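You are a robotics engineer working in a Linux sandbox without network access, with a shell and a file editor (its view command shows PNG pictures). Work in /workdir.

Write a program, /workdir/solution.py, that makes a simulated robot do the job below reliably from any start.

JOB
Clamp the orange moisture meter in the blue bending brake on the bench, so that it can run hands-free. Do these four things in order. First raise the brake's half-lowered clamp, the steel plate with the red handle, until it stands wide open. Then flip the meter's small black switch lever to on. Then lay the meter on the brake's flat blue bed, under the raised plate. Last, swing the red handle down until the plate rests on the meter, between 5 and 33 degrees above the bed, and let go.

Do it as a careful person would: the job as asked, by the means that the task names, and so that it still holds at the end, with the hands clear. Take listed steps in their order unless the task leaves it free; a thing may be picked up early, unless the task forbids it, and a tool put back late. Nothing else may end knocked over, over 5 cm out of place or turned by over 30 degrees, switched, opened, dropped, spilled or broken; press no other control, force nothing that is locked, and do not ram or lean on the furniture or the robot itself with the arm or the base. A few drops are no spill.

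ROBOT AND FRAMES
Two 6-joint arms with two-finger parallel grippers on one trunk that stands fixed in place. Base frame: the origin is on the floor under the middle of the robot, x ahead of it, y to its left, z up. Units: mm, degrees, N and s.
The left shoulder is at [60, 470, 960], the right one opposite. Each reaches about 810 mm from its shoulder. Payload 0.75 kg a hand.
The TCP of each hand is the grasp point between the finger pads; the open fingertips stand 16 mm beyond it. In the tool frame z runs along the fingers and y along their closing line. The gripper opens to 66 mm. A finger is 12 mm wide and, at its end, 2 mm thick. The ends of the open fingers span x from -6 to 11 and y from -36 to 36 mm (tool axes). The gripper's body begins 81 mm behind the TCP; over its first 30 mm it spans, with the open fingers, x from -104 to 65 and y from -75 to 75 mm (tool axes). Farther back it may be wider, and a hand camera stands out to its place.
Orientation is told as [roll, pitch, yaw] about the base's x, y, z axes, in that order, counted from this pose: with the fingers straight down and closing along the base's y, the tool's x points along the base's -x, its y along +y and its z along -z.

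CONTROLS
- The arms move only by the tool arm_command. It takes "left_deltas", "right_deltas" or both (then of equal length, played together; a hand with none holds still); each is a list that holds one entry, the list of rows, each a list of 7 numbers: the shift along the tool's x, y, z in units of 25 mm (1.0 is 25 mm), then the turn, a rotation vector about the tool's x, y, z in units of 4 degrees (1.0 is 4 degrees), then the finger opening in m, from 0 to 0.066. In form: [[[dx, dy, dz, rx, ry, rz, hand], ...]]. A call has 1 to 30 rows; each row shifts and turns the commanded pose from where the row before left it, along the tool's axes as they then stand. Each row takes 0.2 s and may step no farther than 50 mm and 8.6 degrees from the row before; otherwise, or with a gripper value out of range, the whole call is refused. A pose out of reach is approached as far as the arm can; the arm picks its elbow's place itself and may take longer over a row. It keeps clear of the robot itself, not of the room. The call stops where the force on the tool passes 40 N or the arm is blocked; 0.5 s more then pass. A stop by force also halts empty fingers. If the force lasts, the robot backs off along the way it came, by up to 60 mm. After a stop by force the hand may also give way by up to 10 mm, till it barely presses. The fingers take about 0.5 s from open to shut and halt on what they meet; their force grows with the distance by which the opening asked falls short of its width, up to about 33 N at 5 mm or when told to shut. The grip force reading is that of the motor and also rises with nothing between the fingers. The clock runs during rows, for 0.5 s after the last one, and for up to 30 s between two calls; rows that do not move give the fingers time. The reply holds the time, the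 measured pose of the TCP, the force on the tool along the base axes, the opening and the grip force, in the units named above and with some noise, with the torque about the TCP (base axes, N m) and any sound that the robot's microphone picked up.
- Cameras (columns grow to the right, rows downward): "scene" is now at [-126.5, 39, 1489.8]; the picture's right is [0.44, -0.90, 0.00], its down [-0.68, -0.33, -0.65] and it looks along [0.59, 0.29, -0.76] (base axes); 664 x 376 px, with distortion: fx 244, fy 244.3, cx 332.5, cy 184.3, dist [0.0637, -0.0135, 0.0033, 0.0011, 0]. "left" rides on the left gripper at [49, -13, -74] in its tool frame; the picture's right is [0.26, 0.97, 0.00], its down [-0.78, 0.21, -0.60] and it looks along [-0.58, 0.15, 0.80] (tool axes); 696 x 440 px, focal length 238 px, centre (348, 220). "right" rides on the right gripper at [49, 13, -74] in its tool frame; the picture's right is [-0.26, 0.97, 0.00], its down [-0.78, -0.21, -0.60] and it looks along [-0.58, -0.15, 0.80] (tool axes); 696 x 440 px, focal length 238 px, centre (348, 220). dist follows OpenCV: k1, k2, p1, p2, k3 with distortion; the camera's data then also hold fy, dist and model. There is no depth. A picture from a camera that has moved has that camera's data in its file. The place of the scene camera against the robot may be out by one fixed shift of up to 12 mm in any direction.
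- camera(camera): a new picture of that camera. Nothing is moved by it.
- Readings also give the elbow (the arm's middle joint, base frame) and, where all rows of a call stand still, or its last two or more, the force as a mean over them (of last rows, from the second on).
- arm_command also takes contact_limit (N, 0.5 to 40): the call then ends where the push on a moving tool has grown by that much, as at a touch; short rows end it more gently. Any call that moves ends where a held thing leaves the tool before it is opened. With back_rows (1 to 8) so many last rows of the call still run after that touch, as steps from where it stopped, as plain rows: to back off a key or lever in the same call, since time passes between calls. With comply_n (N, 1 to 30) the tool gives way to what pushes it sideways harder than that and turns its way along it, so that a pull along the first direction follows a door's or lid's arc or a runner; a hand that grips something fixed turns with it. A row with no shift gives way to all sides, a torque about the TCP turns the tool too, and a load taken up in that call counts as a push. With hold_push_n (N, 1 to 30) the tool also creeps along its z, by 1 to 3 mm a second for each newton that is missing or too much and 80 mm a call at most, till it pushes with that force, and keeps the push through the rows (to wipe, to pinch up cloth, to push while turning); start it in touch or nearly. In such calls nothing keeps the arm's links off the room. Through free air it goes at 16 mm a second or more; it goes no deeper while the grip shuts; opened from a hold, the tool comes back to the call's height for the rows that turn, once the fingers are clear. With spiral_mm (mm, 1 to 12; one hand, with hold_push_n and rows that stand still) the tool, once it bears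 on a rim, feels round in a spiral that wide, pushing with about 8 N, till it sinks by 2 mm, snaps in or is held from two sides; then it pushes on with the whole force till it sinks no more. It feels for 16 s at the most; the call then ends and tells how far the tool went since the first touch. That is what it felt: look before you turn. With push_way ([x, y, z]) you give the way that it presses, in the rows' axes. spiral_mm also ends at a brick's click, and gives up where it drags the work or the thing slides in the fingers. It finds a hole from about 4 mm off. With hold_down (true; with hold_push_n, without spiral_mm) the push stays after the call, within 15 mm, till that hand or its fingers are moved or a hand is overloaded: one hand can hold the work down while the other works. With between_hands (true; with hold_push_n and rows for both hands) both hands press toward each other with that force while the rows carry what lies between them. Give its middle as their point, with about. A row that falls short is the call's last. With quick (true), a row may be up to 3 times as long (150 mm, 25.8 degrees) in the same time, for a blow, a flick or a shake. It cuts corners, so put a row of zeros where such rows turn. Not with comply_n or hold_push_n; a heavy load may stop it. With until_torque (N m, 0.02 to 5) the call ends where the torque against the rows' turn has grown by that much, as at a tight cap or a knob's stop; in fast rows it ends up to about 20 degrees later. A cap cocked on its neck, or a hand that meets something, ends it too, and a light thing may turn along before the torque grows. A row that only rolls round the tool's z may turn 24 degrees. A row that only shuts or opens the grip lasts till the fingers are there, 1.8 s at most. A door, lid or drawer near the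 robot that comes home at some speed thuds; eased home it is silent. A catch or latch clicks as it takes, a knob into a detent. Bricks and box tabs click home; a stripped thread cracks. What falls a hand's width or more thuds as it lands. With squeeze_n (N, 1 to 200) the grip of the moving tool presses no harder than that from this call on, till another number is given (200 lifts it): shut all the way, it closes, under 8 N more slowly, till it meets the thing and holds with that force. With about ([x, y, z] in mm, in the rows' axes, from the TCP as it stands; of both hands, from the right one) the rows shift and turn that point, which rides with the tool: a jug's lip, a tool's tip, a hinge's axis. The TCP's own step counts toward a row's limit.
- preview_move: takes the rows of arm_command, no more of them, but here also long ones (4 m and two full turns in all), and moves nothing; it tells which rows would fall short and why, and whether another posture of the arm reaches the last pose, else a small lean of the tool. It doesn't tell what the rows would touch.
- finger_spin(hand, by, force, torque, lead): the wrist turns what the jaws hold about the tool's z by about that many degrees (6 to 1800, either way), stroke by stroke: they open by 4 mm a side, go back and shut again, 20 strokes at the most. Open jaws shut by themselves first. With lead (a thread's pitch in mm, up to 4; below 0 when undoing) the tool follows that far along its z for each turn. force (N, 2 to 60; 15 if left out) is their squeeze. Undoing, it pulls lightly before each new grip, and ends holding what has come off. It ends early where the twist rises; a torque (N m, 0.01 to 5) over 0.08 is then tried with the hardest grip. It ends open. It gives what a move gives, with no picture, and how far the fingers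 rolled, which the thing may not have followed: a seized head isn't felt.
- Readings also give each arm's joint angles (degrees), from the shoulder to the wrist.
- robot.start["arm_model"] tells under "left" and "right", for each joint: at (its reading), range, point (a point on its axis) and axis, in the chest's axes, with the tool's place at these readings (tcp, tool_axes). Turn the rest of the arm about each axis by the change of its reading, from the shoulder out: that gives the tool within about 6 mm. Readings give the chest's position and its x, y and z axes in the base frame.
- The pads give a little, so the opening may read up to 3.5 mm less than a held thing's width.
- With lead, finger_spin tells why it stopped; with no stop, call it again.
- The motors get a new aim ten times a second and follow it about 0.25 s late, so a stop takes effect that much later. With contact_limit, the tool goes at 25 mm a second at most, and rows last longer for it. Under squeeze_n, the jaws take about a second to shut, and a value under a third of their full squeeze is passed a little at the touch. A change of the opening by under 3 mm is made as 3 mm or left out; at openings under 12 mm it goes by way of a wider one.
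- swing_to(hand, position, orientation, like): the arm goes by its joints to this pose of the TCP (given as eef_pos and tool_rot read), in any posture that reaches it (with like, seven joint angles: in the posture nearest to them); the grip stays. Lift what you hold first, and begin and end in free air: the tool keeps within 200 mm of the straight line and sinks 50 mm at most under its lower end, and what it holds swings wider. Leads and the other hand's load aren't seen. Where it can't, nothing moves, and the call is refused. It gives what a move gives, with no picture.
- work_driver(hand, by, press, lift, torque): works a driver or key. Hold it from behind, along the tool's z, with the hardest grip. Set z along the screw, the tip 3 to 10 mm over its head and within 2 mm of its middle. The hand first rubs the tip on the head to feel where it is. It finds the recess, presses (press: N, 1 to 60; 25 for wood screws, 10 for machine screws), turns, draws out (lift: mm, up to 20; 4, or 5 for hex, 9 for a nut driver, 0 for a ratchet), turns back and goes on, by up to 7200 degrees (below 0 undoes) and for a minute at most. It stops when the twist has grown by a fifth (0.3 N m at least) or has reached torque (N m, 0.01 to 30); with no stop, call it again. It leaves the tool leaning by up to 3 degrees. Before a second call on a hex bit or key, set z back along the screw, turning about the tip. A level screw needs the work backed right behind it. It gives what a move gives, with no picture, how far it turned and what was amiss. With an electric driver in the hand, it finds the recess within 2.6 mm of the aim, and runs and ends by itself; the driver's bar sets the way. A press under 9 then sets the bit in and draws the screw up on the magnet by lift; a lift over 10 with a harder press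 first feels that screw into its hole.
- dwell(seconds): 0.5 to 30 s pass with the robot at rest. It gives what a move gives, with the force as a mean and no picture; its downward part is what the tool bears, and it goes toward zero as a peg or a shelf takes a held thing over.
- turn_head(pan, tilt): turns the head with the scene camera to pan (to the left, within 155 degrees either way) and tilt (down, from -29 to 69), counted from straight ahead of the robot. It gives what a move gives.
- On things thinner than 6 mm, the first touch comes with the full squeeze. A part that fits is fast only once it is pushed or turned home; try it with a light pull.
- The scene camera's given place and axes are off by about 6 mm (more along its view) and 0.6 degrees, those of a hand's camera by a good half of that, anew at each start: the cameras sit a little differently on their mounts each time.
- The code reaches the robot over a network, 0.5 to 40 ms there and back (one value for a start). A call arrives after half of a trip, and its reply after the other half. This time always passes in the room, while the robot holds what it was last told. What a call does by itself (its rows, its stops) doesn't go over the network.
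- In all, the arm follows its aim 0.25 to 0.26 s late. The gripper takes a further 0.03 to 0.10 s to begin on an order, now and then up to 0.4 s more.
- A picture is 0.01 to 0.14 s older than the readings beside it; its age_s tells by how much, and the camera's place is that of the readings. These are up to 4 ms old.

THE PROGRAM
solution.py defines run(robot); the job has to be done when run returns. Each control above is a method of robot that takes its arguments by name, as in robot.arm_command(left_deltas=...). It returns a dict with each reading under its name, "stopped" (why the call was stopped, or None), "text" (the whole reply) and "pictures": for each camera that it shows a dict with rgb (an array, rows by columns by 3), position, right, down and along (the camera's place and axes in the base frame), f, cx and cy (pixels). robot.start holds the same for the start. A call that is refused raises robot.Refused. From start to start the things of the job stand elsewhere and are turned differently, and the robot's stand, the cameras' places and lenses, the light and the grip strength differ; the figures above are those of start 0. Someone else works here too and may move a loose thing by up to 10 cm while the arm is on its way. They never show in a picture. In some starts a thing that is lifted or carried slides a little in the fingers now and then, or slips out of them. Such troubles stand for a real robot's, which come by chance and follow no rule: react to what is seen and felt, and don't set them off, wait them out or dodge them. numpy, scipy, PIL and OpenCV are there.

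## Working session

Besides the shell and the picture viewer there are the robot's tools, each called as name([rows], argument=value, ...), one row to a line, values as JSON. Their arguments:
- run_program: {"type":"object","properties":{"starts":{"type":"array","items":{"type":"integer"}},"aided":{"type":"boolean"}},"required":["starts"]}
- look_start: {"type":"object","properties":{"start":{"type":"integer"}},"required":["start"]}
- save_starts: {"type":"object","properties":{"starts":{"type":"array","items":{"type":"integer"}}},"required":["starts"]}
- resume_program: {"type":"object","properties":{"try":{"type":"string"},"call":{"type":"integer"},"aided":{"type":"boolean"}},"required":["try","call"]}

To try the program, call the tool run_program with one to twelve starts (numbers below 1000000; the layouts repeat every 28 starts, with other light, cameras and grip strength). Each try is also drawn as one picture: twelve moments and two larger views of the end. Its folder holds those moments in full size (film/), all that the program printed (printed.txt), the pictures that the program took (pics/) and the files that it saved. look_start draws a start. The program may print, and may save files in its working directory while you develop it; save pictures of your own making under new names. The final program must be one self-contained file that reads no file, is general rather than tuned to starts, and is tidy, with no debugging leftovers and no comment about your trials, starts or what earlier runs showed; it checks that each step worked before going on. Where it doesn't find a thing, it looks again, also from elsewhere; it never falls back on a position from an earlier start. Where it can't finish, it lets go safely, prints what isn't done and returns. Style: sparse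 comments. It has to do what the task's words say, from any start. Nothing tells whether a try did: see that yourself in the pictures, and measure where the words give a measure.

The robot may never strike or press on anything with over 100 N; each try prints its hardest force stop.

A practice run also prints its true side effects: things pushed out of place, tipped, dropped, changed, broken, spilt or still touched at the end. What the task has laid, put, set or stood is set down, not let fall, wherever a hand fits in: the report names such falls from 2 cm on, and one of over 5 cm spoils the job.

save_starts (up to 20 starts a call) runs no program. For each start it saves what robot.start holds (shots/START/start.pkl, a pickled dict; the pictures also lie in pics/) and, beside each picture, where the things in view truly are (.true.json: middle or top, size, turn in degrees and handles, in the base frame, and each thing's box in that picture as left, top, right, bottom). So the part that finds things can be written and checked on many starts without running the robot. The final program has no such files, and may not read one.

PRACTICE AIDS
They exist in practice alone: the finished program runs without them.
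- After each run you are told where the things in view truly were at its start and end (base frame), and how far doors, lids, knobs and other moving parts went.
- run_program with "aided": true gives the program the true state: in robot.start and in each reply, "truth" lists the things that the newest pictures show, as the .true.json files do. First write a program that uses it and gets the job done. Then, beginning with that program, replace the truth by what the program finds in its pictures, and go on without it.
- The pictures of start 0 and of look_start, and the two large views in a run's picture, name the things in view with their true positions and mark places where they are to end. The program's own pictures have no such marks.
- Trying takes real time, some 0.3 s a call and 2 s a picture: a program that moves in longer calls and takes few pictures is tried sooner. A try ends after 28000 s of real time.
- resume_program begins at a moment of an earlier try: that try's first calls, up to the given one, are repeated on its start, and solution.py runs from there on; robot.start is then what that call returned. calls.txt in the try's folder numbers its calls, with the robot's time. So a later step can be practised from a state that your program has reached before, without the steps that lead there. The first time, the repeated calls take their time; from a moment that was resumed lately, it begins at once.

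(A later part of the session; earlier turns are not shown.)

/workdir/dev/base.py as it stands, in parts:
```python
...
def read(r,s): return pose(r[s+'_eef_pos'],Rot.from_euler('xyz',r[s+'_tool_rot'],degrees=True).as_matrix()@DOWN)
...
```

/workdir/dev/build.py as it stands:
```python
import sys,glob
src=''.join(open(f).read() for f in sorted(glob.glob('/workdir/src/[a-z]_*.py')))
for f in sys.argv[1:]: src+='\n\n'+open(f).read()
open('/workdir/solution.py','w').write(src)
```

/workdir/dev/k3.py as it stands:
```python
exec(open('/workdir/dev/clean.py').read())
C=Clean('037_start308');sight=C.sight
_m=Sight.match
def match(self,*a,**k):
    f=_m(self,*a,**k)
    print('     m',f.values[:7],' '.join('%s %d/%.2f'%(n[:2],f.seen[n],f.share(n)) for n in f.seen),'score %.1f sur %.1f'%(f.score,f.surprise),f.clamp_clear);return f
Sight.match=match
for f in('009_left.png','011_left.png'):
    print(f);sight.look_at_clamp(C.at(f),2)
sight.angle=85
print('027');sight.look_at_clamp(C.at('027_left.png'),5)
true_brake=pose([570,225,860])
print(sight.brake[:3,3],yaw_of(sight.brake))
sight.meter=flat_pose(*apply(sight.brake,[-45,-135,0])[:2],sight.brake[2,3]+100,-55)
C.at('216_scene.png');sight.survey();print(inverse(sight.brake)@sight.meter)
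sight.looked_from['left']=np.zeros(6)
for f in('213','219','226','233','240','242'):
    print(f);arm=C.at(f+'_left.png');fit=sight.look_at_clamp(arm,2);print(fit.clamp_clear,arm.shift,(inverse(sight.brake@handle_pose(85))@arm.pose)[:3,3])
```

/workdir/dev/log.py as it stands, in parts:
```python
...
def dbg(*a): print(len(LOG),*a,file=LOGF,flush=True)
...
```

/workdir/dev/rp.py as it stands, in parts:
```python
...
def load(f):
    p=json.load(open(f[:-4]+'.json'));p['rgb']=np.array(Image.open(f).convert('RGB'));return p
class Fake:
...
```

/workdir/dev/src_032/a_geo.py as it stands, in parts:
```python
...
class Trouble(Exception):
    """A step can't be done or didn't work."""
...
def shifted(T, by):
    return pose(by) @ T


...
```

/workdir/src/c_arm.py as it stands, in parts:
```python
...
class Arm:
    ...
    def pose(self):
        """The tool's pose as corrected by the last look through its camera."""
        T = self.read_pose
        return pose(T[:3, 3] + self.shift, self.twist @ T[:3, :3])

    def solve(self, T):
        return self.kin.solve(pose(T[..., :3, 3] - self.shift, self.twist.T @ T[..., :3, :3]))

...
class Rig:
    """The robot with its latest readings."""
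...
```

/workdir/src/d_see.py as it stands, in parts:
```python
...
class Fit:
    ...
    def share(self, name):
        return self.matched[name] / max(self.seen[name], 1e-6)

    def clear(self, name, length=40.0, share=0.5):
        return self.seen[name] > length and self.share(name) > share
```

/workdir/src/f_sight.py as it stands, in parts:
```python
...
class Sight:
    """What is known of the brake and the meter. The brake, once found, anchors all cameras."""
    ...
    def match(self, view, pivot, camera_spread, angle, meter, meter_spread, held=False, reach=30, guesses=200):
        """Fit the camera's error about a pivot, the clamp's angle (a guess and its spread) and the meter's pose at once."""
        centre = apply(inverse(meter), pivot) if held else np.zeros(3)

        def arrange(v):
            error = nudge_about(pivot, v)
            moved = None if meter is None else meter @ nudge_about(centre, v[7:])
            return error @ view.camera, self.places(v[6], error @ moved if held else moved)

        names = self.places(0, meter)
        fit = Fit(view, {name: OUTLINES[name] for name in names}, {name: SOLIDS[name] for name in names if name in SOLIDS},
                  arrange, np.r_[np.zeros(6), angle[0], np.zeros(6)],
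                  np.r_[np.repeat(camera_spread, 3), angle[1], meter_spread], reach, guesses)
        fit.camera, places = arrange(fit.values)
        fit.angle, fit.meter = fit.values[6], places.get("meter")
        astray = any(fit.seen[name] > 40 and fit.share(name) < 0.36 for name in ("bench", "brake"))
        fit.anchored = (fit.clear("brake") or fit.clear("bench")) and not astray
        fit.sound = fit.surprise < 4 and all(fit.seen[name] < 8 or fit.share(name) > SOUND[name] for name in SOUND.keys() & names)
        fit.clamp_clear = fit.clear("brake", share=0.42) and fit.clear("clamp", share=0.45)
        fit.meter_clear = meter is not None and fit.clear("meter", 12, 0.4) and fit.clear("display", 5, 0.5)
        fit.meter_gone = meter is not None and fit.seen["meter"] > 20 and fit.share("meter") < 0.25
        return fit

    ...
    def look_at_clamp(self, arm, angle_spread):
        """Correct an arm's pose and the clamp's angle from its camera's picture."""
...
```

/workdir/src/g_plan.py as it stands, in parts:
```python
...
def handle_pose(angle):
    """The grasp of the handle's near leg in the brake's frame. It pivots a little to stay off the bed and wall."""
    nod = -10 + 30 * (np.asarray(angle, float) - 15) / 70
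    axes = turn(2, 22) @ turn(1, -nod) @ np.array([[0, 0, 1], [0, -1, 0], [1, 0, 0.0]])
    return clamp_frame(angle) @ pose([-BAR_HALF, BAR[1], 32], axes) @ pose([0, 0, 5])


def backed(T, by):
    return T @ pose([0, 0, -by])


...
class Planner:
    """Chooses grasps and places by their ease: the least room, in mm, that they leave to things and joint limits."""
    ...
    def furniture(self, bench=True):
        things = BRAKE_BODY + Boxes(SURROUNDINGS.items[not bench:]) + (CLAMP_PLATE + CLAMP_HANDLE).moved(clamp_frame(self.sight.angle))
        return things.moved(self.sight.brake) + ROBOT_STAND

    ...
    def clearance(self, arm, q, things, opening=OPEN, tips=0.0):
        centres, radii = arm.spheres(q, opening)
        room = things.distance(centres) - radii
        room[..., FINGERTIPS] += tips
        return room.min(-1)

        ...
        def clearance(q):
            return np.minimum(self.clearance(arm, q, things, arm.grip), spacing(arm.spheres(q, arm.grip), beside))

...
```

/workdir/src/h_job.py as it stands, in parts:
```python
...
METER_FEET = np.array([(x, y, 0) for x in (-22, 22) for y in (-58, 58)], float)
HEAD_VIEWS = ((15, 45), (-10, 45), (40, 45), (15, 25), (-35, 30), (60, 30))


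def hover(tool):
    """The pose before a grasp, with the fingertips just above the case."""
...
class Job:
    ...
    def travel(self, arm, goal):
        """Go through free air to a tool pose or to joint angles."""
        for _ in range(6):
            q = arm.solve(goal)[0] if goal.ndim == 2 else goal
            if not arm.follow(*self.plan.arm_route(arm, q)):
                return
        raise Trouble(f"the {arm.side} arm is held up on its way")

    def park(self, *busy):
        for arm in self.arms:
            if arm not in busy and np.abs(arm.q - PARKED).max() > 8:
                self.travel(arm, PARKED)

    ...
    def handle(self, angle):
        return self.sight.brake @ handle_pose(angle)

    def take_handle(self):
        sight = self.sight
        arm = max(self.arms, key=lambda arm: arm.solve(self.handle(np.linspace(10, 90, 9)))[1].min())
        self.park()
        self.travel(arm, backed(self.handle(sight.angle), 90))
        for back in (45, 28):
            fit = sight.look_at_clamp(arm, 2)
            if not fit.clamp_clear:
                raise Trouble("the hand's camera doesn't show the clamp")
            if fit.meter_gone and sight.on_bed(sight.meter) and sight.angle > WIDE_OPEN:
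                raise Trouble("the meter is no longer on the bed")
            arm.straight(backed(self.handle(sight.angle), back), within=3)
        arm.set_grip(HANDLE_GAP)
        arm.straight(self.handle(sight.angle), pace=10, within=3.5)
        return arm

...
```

```bash
cd /workdir && cat src/g_plan.py
```

```text
# ---------------------------------------------------------------- planning

def grasp_pose(along, tilt, facing):
    """A grasp across the meter's case. The hand leans back from the end that its camera faces."""
    return pose([0, along, 21.0 - 0.04 * abs(tilt)], turn(2, 90 - 90 * facing) @ turn(0, tilt) @ turn(2, 270) @ DOWN)


def push_pose(tilt, heading):
    """A hand with the tip of its shut fingers at the origin, leaning back from +y."""
    return pose(axes=turn(2, heading) @ turn(0, tilt) @ turn(2, 270) @ DOWN) @ pose([-3.6, 0, -16])


def handle_pose(angle):
    """The grasp of the handle's near leg in the brake's frame. It pivots a little to stay off the bed and wall."""
    nod = -10 + 30 * (np.asarray(angle, float) - 15) / 70
    axes = turn(2, 22) @ turn(1, -nod) @ np.array([[0, 0, 1], [0, -1, 0], [1, 0, 0.0]])
    return clamp_frame(angle) @ pose([-BAR_HALF, BAR[1], 32], axes) @ pose([0, 0, 5])


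def backed(T, by):
    return T @ pose([0, 0, -by])


CARRIES = [(along, tilt, facing) for facing in (1, -1) for tilt in (-15, 0, 10, 20, 30, 38, 44, 50, 55, 60)
           for along in (-36, -22, -10, 2, 14)]
CARRY_POSES = np.array([grasp_pose(along * facing, tilt, facing) for along, tilt, facing in CARRIES])
CARRY_COSTS = np.array([0.12 * abs(along + 7 * np.sin(np.radians(tilt))) + 2 * (tilt < 0) for along, tilt, _ in CARRIES])
HOLD_POSES = np.array([grasp_pose(along, tilt, -1) for along in (22, 36) for tilt in range(0, 51, 10)])
PUSH_POSES = np.array([push_pose(tilt, heading) for tilt in (20, 30, 40, 50) for heading in range(-60, 61, 20)])
PUSH_COSTS = 3 * (1 - PUSH_POSES[:, 0, 1] ** 2)
STROKE = pose([(0, -58, 47), (0, -20, 47)])
PINCHES = [(tilt, heading, skew) for tilt in range(-30, 71, 10) for heading in (0, 90, 180, 270) for skew in (-15, 0, 15)]
PINCH_POSES = np.array([pose([0, 0, 21]) @ push_pose(tilt, heading + skew) @ pose([0, 0, 8]) for tilt, heading, skew in PINCHES])
PINCH_COSTS = np.array([0.3 * abs(skew) + 0.02 * abs(tilt - 35) for tilt, _, skew in PINCHES])
PINCH_GAP = 30.0
METER_SPHERES = (np.array([(x, y, 14) for x in (-14, 14) for y in np.linspace(-51, 51, 6)] + [(0, 70, 14), (0, -28, 45)], float),
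                 np.array([14.5] * 13 + [18.0]))
VIEW_BACK = 75.0
AMPLE, CRAMPED, LEAST, DETOUR = 18.0, 6.0, 3.0, 3.5
LIFT_BENCH, LIFT_BED = 16.0, 30.0
Stops = collections.namedtuple("Stops", "poses ease roll")


def spacing(a, b):
    """The least gap between two sets of spheres, each given as centres (..., n, 3) and radii."""
    distance = np.linalg.norm(a[0][..., :, None, :] - b[0][..., None, :, :], axis=-1)
    return (distance - a[1][:, None] - b[1]).min((-1, -2))


def on_bench(local):
    """How far points of the brake's frame lie inside the bench's near edges."""
    return np.minimum(local[..., 0] - BENCH_CORNER[0], local[..., 1] - BENCH_CORNER[1])


class Planner:
    """Chooses grasps and places by their ease: the least room, in mm, that they leave to things and joint limits."""

    def __init__(self, rig, sight):
        self.arms, self.sight = list(rig.arms.values()), sight
        self.spots = self.beds = self.lay_worth = self.flip_worth = None
        self.push_costs = PUSH_COSTS

    def furniture(self, bench=True):
        things = BRAKE_BODY + Boxes(SURROUNDINGS.items[not bench:]) + (CLAMP_PLATE + CLAMP_HANDLE).moved(clamp_frame(self.sight.angle))
        return things.moved(self.sight.brake) + ROBOT_STAND

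    def other(self, arm):
        return self.arms[1 - self.arms.index(arm)]

    def clearance(self, arm, q, things, opening=OPEN, tips=0.0):
        centres, radii = arm.spheres(q, opening)
        room = things.distance(centres) - radii
        room[..., FINGERTIPS] += tips
        return room.min(-1)

    def ease(self, arm, tools, opening=OPEN):
        q, room = arm.solve(tools)
        ease = np.minimum(1.5 * room, AMPLE)
        near = ease > 0
        if near.any():
            ease[near] = np.minimum(ease[near], self.clearance(arm, q[near], self.furniture(), opening, AMPLE - 2))
        return ease - 0.15 * np.maximum(48 - q[..., 2], 0)

    def reach_ease(self, arm, meters, tools):
        """For each meter pose and each tool pose on it, with the way in."""
        tools = meters[:, None] @ tools
        return np.minimum(self.ease(arm, tools), self.ease(arm, backed(tools, VIEW_BACK)) + 3)

    def stops(self, meters):
        """Places of the meter with the ease of each arm's grasps there, and the wrist's roll in them."""
        ease = np.hstack([self.reach_ease(arm, meters, CARRY_POSES) - CARRY_COSTS for arm in self.arms])
        roll = np.hstack([arm.solve(meters[:, None] @ CARRY_POSES)[0][..., 5] for arm in self.arms])
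        return Stops(meters, ease, roll)

    @staticmethod
    def links(start, goal):
        """Ease of carrying the meter, by start, goal and grasp."""
        turns = np.abs(wrap(np.subtract.outer(*([yaw_of(T) for T in stops.poses] for stops in (start, goal)))))
        unwound = (np.abs(start.roll[:, None] - goal.roll) < 160) & (turns < 140)[..., None]
        return np.where(unwound, np.minimum(start.ease[:, None], goal.ease), -np.inf)

    def flips(self, meters):
        """Ease by meter pose, holding arm, its grasp and the other hand's pose."""
        table = []
        for holder in self.arms:
            pusher = self.other(holder)
            holds, pushes = meters[:, None] @ HOLD_POSES, meters[:, None] @ STROKE[1] @ PUSH_POSES
            push = np.minimum(self.reach_ease(pusher, meters, STROKE[0] @ PUSH_POSES), self.ease(pusher, pushes, 0.0))
            ease = np.minimum(self.reach_ease(holder, meters, HOLD_POSES)[:, :, None], push[:, None] - self.push_costs)
            m, h, p = np.nonzero(ease > 0)
            (a, ra), (b, rb) = (arm.spheres(arm.solve(T)[0], OPEN) for arm, T in ((holder, holds), (pusher, pushes)))
            apart = spacing((a[m, h, 12:], ra[12:]), (b[m, p, 12:], rb[12:]))
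            ease[m, h, p] = np.minimum(ease[m, h, p], 0.5 * apart)
            table.append(ease)
        dragged = apply(inverse(self.sight.brake) @ meters, METER_SPHERES[0] + [0, 20, 0])
        ahead = (BRAKE_BODY.distance(dragged) - METER_SPHERES[1]).min(1) + 10
        return np.minimum(np.stack(table, 1), np.where(self.sight.on_bed(meters), 0, ahead)[:, None, None, None])

    def distrust(self, push):
        """Count against the pushes that are like one that failed."""
        self.push_costs = self.push_costs + 3.0 * np.array([gap(push, other)[1] < 25 for other in PUSH_POSES])
        self.prepare()

    def prepare(self):
        """Rate spots on the bench by how well the job goes on from them."""
        brake = self.sight.brake
        x, y, yaw = np.mgrid[-230:-139:15, -245:-119:20, -180:180:15].reshape(3, -1)
        spots = pose(np.c_[x, y, 0 * x], turn(2, yaw))
        body = apply(spots, METER_SPHERES[0])
        inside = on_bench(body).min(1) - 14
        fit = (inside > 0) & ((BRAKE_BODY.distance(body) - METER_SPHERES[1]).min(1) > 18)
        self.spots = self.stops(brake @ spots[fit])
        self.spots.ease[:] -= 0.12 * np.maximum(25 - inside[fit], 0)[:, None]

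        x, y, yaw = np.mgrid[-60:21:10, -146:-137:8, -60:61:5].reshape(3, -1)
        beds = pose(np.c_[x, y, np.full(len(x), BED_Z)], turn(2, yaw))
        fit = (METER_SOLID.distance(apply(inverse(beds), GAUGE_PINS)).min(1) > 15) & (np.abs(yaw) >= 20)
        self.beds = self.stops(brake @ beds[fit])
        lifted = self.stops(shifted(self.beds.poses, UP * LIFT_BED))
        self.beds.ease[:] = np.minimum(self.beds.ease, lifted.ease) - 0.05 * np.abs(x[fit])[:, None]

        moves = self.links(self.spots, self.spots).max(2)

        def spread(worth):
            for _ in range(3):
                worth = np.maximum(worth, np.minimum(moves, worth).max(1) - DETOUR)
            return worth

        self.lay_worth = spread(self.links(self.spots, self.beds).max((1, 2)))
        self.flip_worth = spread(np.minimum(self.flips(self.spots.poses).max((1, 2, 3)), self.lay_worth + DETOUR))

    def options(self, switched, detour):
        """What to do next with the meter, best first: flip its lever, carry it to the bed or a spot, or else tow it."""
        if self.spots is None:
            self.prepare()
        meter = self.sight.meter
        now, found = self.stops(meter[None]), []
        goals = [(self.spots, self.lay_worth if switched else self.flip_worth, detour)]
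        if switched:
            goals.append((self.beds, np.full(len(self.beds.poses), np.inf), 0.0))
        else:
            ease = self.flips(meter[None])[0]
            for k in np.argsort(-ease, axis=None)[:3]:
                side, hold, push = np.unravel_index(k, ease.shape)
                found.append((ease.flat[k], ease.flat[k], ("flip", self.arms[side], HOLD_POSES[hold], PUSH_POSES[push])))
        for goal, onward, cost in goals:
            distance, angle = np.array([gap(meter, place) for place in goal.poses]).T
            ease = self.links(now, goal)[0]
            worth = np.minimum(ease, onward[:, None]) + 0.05 * (now.ease + goal.ease - 2 * AMPLE)
            worth -= (cost + 0.003 * distance + 0.006 * angle)[:, None]
            worth[(distance < 12) & (angle < 10)] = -np.inf
            for k in np.argsort(-worth.max(0))[:6]:
                i, (side, grasp) = worth[:, k].argmax(), divmod(k, len(CARRY_POSES))
                found.append((worth[i, k], ease[i, k], ("carry", self.arms[side], CARRY_POSES[grasp], goal.poses[i])))
        if not self.sight.on_bed(meter):
            found += [(np.inf if now.ease.max() < CRAMPED else -np.inf, AMPLE, tow) for tow in self.tows(meter, switched)]
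        return [option for _, ease, option in sorted(found, key=lambda item: -item[0]) if ease > LEAST]

    def tows(self, meter, switched):
        """The best way to draw the meter by its lever to where there is room for a grasp of its case."""
        brake = self.sight.brake
        x, y = np.mgrid[-120:121:15, -90:91:15].reshape(2, -1)
        ways = shifted(meter, np.linspace(0, 1, 6)[:, None, None] * (np.c_[x, y, 0 * x] @ brake[:3, :3].T))
        body = apply(inverse(brake) @ ways, METER_SPHERES[0])
        room = np.minimum(BRAKE_BODY.distance(body) - METER_SPHERES[1], on_bench(body)).min(2)
        goals = ways[-1, (room >= np.minimum(room[0] - 1, 12)).all(0) & (room[-1] > 12) & (np.hypot(x, y) > 20)]
        if not len(goals):
            return
        worth = self.stops(goals).ease.max(1) - 0.03 * np.linalg.norm(goals[:, :3, 3] - meter[:3, 3], axis=1)
        pinches = pose(LEVER_PIVOT, turn(0, -LEVER_LEAN if switched else LEVER_LEAN)) @ PINCH_POSES
        tools, case, table = meter @ pinches, Boxes(METER_SOLID.items[:1]).moved(meter), []
        for arm in self.arms:
            start = np.min([self.ease(arm, tools, PINCH_GAP), self.ease(arm, backed(tools, 30)) + 3,
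                            self.ease(arm, backed(tools, VIEW_BACK)) + 3,
                            self.clearance(arm, arm.solve(tools)[0], case, PINCH_GAP) + 12], 0)
            ease = np.minimum(start, self.ease(arm, goals[:, None] @ pinches, PINCH_GAP))
            table.append(np.where(ease > LEAST, ease + worth[:, None] - PINCH_COSTS, -np.inf))
        side, goal, pinch = np.unravel_index(np.argmax(table), np.shape(table))
        if table[side][goal, pinch] > -np.inf:
            yield "tow", self.arms[side], pinches[pinch], goals[goal]

    def lookouts(self):
        """Tool poses from which a hand's camera overlooks the bench beside and before the brake."""
        for x, y in ((-210, -240), (-90, -250), (-220, -100)):
            tools = self.sight.brake @ pose([x, y, 150]) @ PUSH_POSES
            ease = np.array([self.ease(arm, tools) for arm in self.arms]) + 3 * PUSH_POSES[:, 2, 2] ** 2
            side, best = np.unravel_index(ease.argmax(), ease.shape)
            if ease[side, best] > 10:
                yield self.arms[side], tools[best]

    def arm_route(self, arm, goal):
        """A joint path through free air, and a pace along it that is slow near things."""
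        things = self.furniture()
        if self.sight.meter is not None:
            things += METER_SOLID.moved(self.sight.meter)
        other = self.other(arm)
        beside = other.spheres(other.q, other.reading("opening"))

        def clearance(q):
            return np.minimum(self.clearance(arm, q, things, arm.grip), spacing(arm.spheres(q, arm.grip), beside))

        path = route(arm.q, goal, MM_PER_DEGREE, (arm.kin.low, arm.kin.high), clearance, (62.0, 52.0, 40.0, 28.0, 18.0))
        if path is None:
            raise Trouble(f"no free way for the {arm.side} arm")
        return path, np.clip(0.5 * clearance(path), 15, 36)

    def lifted(self, meter):
        """A level pose that clears the bench or the bed."""
        height = self.sight.brake[2, 3] + (BED_Z + LIFT_BED if self.sight.on_bed(meter) else LIFT_BENCH)
        return flat_pose(*meter[:2, 3], max(meter[2, 3], height), yaw_of(meter))

    def clear_below(self, arm, grasp):
        """Whether the held meter can go straight down onto the bench."""
        way = line(self.sight.meter, self.sight.beneath(self.sight.meter))
        body = apply(inverse(self.sight.brake) @ way, METER_SPHERES[0])
        room = np.minimum(BRAKE_BODY.distance(body) - METER_SPHERES[1], on_bench(body)).min()
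        return not self.sight.on_bed(way[-1]) and room > 6 and self.ease(arm, way[-1:] @ grasp)[0] > LEAST

    def meter_route(self, arm, grasp, goal):
        """Level poses of the held meter to just above a goal, or None. It stays over the bench and rises well beside the brake."""
        brake, things, raised = self.sight.brake, self.furniture(), self.furniture(bench=False)
        overhang = boxes([(-165, 165, -210, 0, 62, BED_Z + 12)], brake)
        a, b = (np.r_[T[:3, 3], yaw_of(T)] for T in map(self.lifted, (self.sight.meter, goal)))
        b[3] = a[3] + wrap(b[3] - a[3])

        def poses(states):
            return pose(states[:, :3], turn(2, states[:, 3]))

        def clearance(states):
            T = poses(states)
            q, room = arm.solve(T @ grasp)
            centres = apply(T, METER_SPHERES[0])
            body = (raised.distance(centres) - METER_SPHERES[1]).min(1)
            case = (overhang.distance(centres) - METER_SPHERES[1])[:, :-1].min(1)
            edge = on_bench(apply(inverse(brake), states[:, :3])) - 15
            return np.min([2.5 * room, self.clearance(arm, q, things, OPEN, AMPLE), body, case, edge], 0)

        low, high = np.minimum(a, b), np.maximum(a, b)
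        limits = low - [150, 150, 0, 45], high + [150, 150, 0, 45]
        path = route(a, b, np.array([1, 1, 1, 2.0]), limits, clearance, (15.0, 9.0))
        return None if path is None else poses(path)
```

```bash
cd /workdir && cp -r src dev/src_037 && cat > dev/k5.py <<'EOF'
exec(open('/workdir/dev/rp.py').read())
rig=Rig(Fake());sight=Sight(rig);plan=Planner(rig,sight);arm=rig.arms['left']
P=set()
for f in glob.glob('/workdir/shots/*/pics/*scene*.true.json'):
    t=json.load(open(f));t=t if isinstance(t,list) else next(v for v in t.values() if isinstance(v,list))
    for x in t:
        if x['name']=='flashing brake clamp': P.add(tuple(np.round(x['pivot'][:2])))
print(P)
for off in[(0,0,0),(0,-40,0),(0,-60,0),(0,-30,-30),(0,-40,30),(-25,-20,20),(-25,-30,-15),(15,-25,0),(0,-70,20),(0,-70,-20)]:
    row=[]
    for a in(20,35,85):
        room=[];cl=[]
        for p in P:
            sight.brake=pose([*p,860]);sight.angle=a
            q,r=arm.solve(shifted(backed(sight.brake@handle_pose(a),90),np.array(off,float)));room.append(r);cl.append(plan.clearance(arm,q,plan.furniture()))
        row.append('a%d room %.0f clear %.0f'%(a,min(room),min(cl)))
    print(off,row)
EOF
python3 dev/k5.py
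```

```text
{(np.float64(570.0), np.float64(235.0)), (np.float64(620.0), np.float64(235.0)), (np.float64(570.0), np.float64(285.0)), (np.float64(570.0), np.float64(185.0)), (np.float64(620.0), np.float64(185.0))}
(0, 0, 0) ['a20 room 35 clear 62', 'a35 room 37 clear 57', 'a85 room 36 clear 39']
(0, -40, 0) ['a20 room 28 clear 71', 'a35 room 32 clear 62', 'a85 room 34 clear 41']
(0, -60, 0) ['a20 room 23 clear 70', 'a35 room 28 clear 66', 'a85 room 32 clear 50']
(0, -30, -30) ['a20 room 28 clear 50', 'a35 room 33 clear 45', 'a85 room 36 clear 36']
(0, -40, 30) ['a20 room 29 clear 75', 'a35 room 33 clear 77', 'a85 room 32 clear 57']
(-25, -20, 20) ['a20 room 31 clear 93', 'a35 room 32 clear 88', 'a85 room 31 clear 69']
(-25, -30, -15) ['a20 room 31 clear 77', 'a35 room 33 clear 72', 'a85 room 33 clear 61']
(15, -25, 0) ['a20 room 29 clear 53', 'a35 room 34 clear 47', 'a85 room 36 clear 24']
(0, -70, 20) ['a20 room 17 clear 80', 'a35 room 26 clear 70', 'a85 room 30 clear 64']
(0, -70, -20) ['a20 room 20 clear 66', 'a35 room 25 clear 65', 'a85 room 32 clear 54']
```

```bash
cd /workdir && python3 - <<'EOF'
p='src/h_job.py';s=open(p).read()
s=s.replace('''HEAD_VIEWS = ((15, 45), (-10, 45), (40, 45), (15, 25), (-35, 30), (60, 30))
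''','''HEAD_VIEWS = ((15, 45), (-10, 45), (40, 45), (15, 25), (-35, 30), (60, 30))
HANDLE_VIEW_BACK = 90.0
HANDLE_VIEW_SHIFTS = ((0, -40, 30), (-25, -30, -15), (0, -60, 0))
''')
old=s[s.index('    def take_handle(self):'):s.index('            if fit.meter_gone and sight.on_bed')]
new='''    def face_handle(self, arm, aside=(0, 0, 0)):
        self.travel(arm, shifted(backed(self.handle(self.sight.angle), HANDLE_VIEW_BACK), self.sight.brake[:3, :3] @ aside))

    def view_clamp(self, arm):
        """Look at the clamp, from elsewhere too if need be, and end in line with its handle."""
        fit = self.sight.look_at_clamp(arm, 2)
        if fit.clamp_clear:
            return fit
        for aside in HANDLE_VIEW_SHIFTS:
            self.face_handle(arm, aside)
            fit = self.sight.look_at_clamp(arm, 2)
            if fit.clamp_clear:
                self.face_handle(arm)
                return fit
        raise Trouble("the hand's camera doesn't show the clamp")

    def take_handle(self):
        sight = self.sight
        arm = max(self.arms, key=lambda arm: arm.solve(self.handle(np.linspace(10, 90, 9)))[1].min())
        self.park()
        self.face_handle(arm)
        for back in (45, 28):
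            fit = self.view_clamp(arm)
'''
s=s.replace(old,new);open(p,'w').write(s)
p='src/f_sight.py';s=open(p).read()
old='''        fit.clamp_clear = fit.clear("brake", share=0.42) and fit.clear("clamp", share=0.45)
'''
new='''        fit.clamp_clear = (fit.clear("brake", share=0.36) and fit.clear("clamp", share=0.45)
                           and fit.share("brake") + fit.share("clamp") > 0.95)
'''
assert old in s;open(p,'w').write(s.replace(old,new))
EOF
grep -n "clamp_clear" src/*.py
cat > dev/blind.py <<'EOF'
_lc2=Sight.look_at_clamp;COUNT=[0]
def look_at_clamp2(self,arm,spread):
    COUNT[0]+=1
    if spread==2 and COUNT[0] in BLIND:
        class F: clamp_clear=False
        dbg('BLINDED');return F
    return _lc2(self,arm,spread)
Sight.look_at_clamp=look_at_clamp2
BLIND={1,3,4,7,8,9,11}
EOF
python3 dev/build.py dev/log.py dev/blind.py && python3 dev/k3.py | grep -v "  m "
```

```text
src/f_sight.py:94:        fit.clamp_clear = (fit.clear("brake", share=0.36) and fit.clear("clamp", share=0.45)
src/f_sight.py:163:        if fit.clamp_clear:
src/h_job.py:98:        if fit.clamp_clear:
src/h_job.py:103:            if fit.clamp_clear:
src/h_job.py:154:        if not near.clamp_clear and not far.clamp_clear:
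009_left.png
011_left.png
027
[578.1 234.4 860.7] -0.10860358997629903
[[   0.6    0.8    0.   -49. ]
 [  -0.8    0.6    0.  -145.3]
 [   0.     0.     1.   100. ]
 [   0.     0.     0.     1. ]]
213
True [ 8.1  6.8 -5.2] [ -0.8  -7.3 -87.8]
219
True [ 8.6  6.8 -5.3] [ -1.9  -7.9 -87.4]
226
True [ 8.6  6.7 -5.2] [ -1.3  -6.9 -87.9]
233
True [ 8.7  5.8 -5.4] [ -2.1  -5.9 -87.5]
240
True [ 8.7  6.8 -5.3] [ -0.8  -7.9 -86.9]
242
True [ 2.6  8.9 -3. ] [  2.2   1.6 -50.8]
```

run_program(starts=[308,304], aided=true)

```text
start 308: the program ran to its end; ended at 293 s after 145 calls; force stops 0; side effects: none; picture: runs/038_start308/film.png
truly, at the start (base frame, mm): flashing brake clamp middle [570.0, 170.0, 1035.0], turned to 35.0 degrees (shut 0.0, open 85.0); moisture meter power switch middle [394.0, -25.0, 904.0], turned to -0.0 degrees (shut 0.0, open 50.0); moisture meter middle [431.0, -8.0, 874.0], turned -66.0 degrees; flashing brake bed top [570.0, 105.0, 960.0], turned 0.0 degrees; emergency light cord middle [565.0, 413.0, 1117.0]; anchors tilt bin middle [487.0, 267.0, 1321.0], turned to -0.0 degrees (shut 0.0, open 42.0); duct fan wheel middle [577.0, 620.0, 960.0], turned to -0.0 degrees (shut 0.0, open 360.0); barb tees tilt bin middle [612.0, 267.0, 1321.0], turned to -0.0 degrees (shut 0.0, open 42.0)
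truly, at the end (base frame, mm): flashing brake clamp middle [570.0, 157.0, 1015.0], turned to 19.0 degrees (shut 0.0, open 85.0); moisture meter power switch middle [502.0, 69.0, 1004.0], turned to 49.9 degrees (shut 0.0, open 50.0); moisture meter middle [513.0, 94.0, 974.0], turned -25.0 degrees; flashing brake bed top [570.0, 105.0, 960.0], turned 0.0 degrees; anchors tilt bin middle [487.0, 267.0, 1321.0], turned to -0.0 degrees (shut 0.0, open 42.0)
truly, parts that move: flashing brake clamp turns from 0 (shut) to 85 (open) degrees: 35 at the start, 19 to 85 on the way, 19 at the end; moisture meter power switch turns from 0 (shut) to 50 (open) degrees: -0 at the start, -0 to 49.9 on the way, 49.9 at the end; anchors tilt bin turns from 0 (shut) to 42 (open) degrees: -0 at the start, -0 to -0 on the way, -0 at the end; duct fan wheel turns from 0 (shut) to 360 (open) degrees: -0 at the start, -0 to -0 on the way, -0 at the end; barb tees tilt bin turns from 0 (shut) to 42 (open) degrees: -0 at the start, -0 to -0 on the way, -0 at the end; flashing brake apron lever turns from 0 (shut) to 92 (open) degrees: -0 at the start, -0 to -0 on the way, -0 at the end; clamps tilt bin turns from 0 (shut) to 42 (open) degrees: -0 at the start, -0 to -0 on the way, -0 at the end; flashing strip leg turns from 0 (shut) to 110 (open) degrees: 0 at the start, 0 to 0 on the way, 0 at the end
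Done: the meter is on, and the plate rests on it at 20 degrees.

start 304: the program ran to its end; ended at 324 s after 173 calls; force stops 0; side effects: none; picture: runs/038_start304/film.png
truly, at the start (base frame, mm): flashing brake clamp middle [620.0, 170.0, 1035.0], turned to 35.0 degrees (shut 0.0, open 85.0); moisture meter power switch middle [437.0, 25.0, 904.0], turned to -0.0 degrees (shut 0.0, open 50.0); moisture meter middle [476.0, 36.0, 874.0], turned -75.0 degrees; flashing brake bed top [620.0, 105.0, 960.0], turned 0.0 degrees; emergency light cord middle [615.0, 413.0, 1117.0]; anchors tilt bin middle [538.0, 267.0, 1321.0], turned to -0.0 degrees (shut 0.0, open 42.0); duct fan wheel middle [627.0, 620.0, 960.0], turned to -0.0 degrees (shut 0.0, open 360.0); barb tees tilt bin middle [663.0, 267.0, 1321.0], turned to -0.0 degrees (shut 0.0, open 42.0)
truly, at the end (base frame, mm): flashing brake clamp middle [620.0, 158.0, 1015.0], turned to 19.1 degrees (shut 0.0, open 85.0); moisture meter power switch middle [548.0, 71.0, 1004.0], turned to 50.0 degrees (shut 0.0, open 50.0); moisture meter middle [562.0, 95.0, 974.0], turned -31.0 degrees; anchors tilt bin middle [538.0, 267.0, 1321.0], turned to -0.0 degrees (shut 0.0, open 42.0)
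truly, parts that move: flashing brake clamp turns from 0 (shut) to 85 (open) degrees: 35 at the start, 19.1 to 85 on the way, 19.1 at the end; moisture meter power switch turns from 0 (shut) to 50 (open) degrees: -0 at the start, -0 to 50 on the way, 50 at the end; anchors tilt bin turns from 0 (shut) to 42 (open) degrees: -0 at the start, -0 to -0 on the way, -0 at the end; duct fan wheel turns from 0 (shut) to 360 (open) degrees: -0 at the start, -0 to -0 on the way, -0 at the end; barb tees tilt bin turns from 0 (shut) to 42 (open) degrees: -0 at the start, -0 to -0 on the way, -0 at the end; flashing brake apron lever turns from 0 (shut) to 92 (open) degrees: -0 at the start, -0 to -0 on the way, -0 at the end; clamps tilt bin turns from 0 (shut) to 42 (open) degrees: -0 at the start, -0 to -0 on the way, -0 at the end; flashing strip leg turns from 0 (shut) to 110 (open) degrees: 0 at the start, 0 to 0 on the way, 0 at the end
Done: the meter is on, and the plate rests on it at 19 degrees.
```

```bash
cd /workdir && for r in 038_start308 038_start304; do grep -E "CLOOK|BLINDED|== swing|!!" runs/$r/dbg.txt | cut -c1-170; echo; done; python3 dev/build.py; wc -l solution.py; grep -c "BLIND\|dbg" solution.py
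```

```text
2 == swing 85.0
6 BLINDED
8 CLOOK l [ 9.5  8.1 -4.7 -1.3  1.3  0.8] be 41/0.62 br 391/0.64 cl 291/0.55 me 59/0.61 di 31/0.64 a35.2   TRUE a35.0 TRUE (-144.9,-245.6,0.0|-66.0) tilt0 TRUE sw-25
10 BLINDED
11 BLINDED
13 CLOOK l [0.2 1.6 0.8 0.1 0.1 0. ] be 37/0.50 br 425/0.60 cl 262/0.54 me 77/0.70 di 29/0.67 a35.4   TRUE a35.0 TRUE (-144.9,-245.6,0.0|-66.0) tilt0 TRUE sw-25
26 CLOOK l [-0.4  0.5 -3.1 -0.2  0.7 -0.4] be 0/0.00 br 340/0.71 cl 211/0.40 me 0/0.00 di 0/0.00 a85.0 NOCLAMP  TRUE a85.0 TRUE (-144.9,-245.6,0.0|-66.0) tilt0 TRUE sw-25
119 == swing 18.25
122 BLINDED
123 BLINDED
124 BLINDED
126 CLOOK l [ 1.4  7.3 -7.3 -0.9 -1.6 -0.2] be 0/0.00 br 220/0.52 cl 219/0.63 me 53/0.59 di 26/0.54 a85.5   TRUE a85.0 TRUE (-59.7,-145.9,100.0|-25.0) tilt0 TRUE sw25
128 BLINDED
130 CLOOK l [-0.6 -0.6 -0.8  0.  -0.2 -0.1] be 2/0.56 br 216/0.53 cl 235/0.70 me 35/0.74 di 16/0.34 a85.5   TRUE a85.0 TRUE (-59.7,-145.9,100.0|-25.0) tilt0 TRUE sw25
142 CLOOK l [ 0.8  0.4  0.5  0.2  0.5 -0.2] be 28/0.70 br 355/0.64 cl 260/0.56 me 38/0.60 di 4/0.41 a18.6   TRUE a19.0 TRUE (-59.7,-146.9,100.0|-25.0) tilt0 TRUE sw25

2 == swing 85.0
6 BLINDED
8 CLOOK l [-6.4 -5.2 -2.8 -1.1  0.4 -0.4] be 52/0.64 br 367/0.64 cl 289/0.54 me 71/0.55 di 31/0.56 a35.5   TRUE a35.0 TRUE (-150.3,-200.7,0.0|-75.0) tilt0 TRUE sw-25
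10 BLINDED
11 BLINDED
13 CLOOK l [-0.2  0.9 -0.   0.1  0.3 -0.2] be 51/0.58 br 419/0.62 cl 256/0.54 me 71/0.53 di 30/0.59 a35.1   TRUE a35.0 TRUE (-150.3,-200.7,0.0|-75.0) tilt0 TRUE sw-25
26 CLOOK l [-1.7 -3.9  1.1  0.4  0.   0.6] be 0/0.00 br 424/0.53 cl 210/0.52 me 0/0.00 di 0/0.00 a82.9   TRUE a85.0 TRUE (-150.3,-200.7,0.0|-75.0) tilt0 TRUE sw-25
146 == swing 18.25
150 BLINDED
151 BLINDED
152 BLINDED
154 CLOOK l [-5.1  3.2 -3.5 -0.7 -0.6 -0.5] be 0/0.00 br 245/0.58 cl 214/0.61 me 39/0.63 di 25/0.53 a85.3   TRUE a85.0 TRUE (-60.3,-145.6,100.0|-31.0) tilt0 TRUE sw25
156 BLINDED
158 CLOOK l [ 0.7  0.3  0.5  0.   0.  -0.3] be 2/0.25 br 241/0.53 cl 218/0.72 me 30/0.72 di 12/0.27 a85.2   TRUE a85.0 TRUE (-60.3,-145.6,100.0|-31.0) tilt0 TRUE sw25
170 CLOOK l [ 1.9  1.1 -1.6  0.3  0.1 -0.6] be 27/0.66 br 355/0.67 cl 256/0.58 me 31/0.54 di 3/0.47 a19.0   TRUE a19.1 TRUE (-61.3,-145.6,100.0|-31.0) tilt0 TRUE sw25

1634 solution.py
0
```

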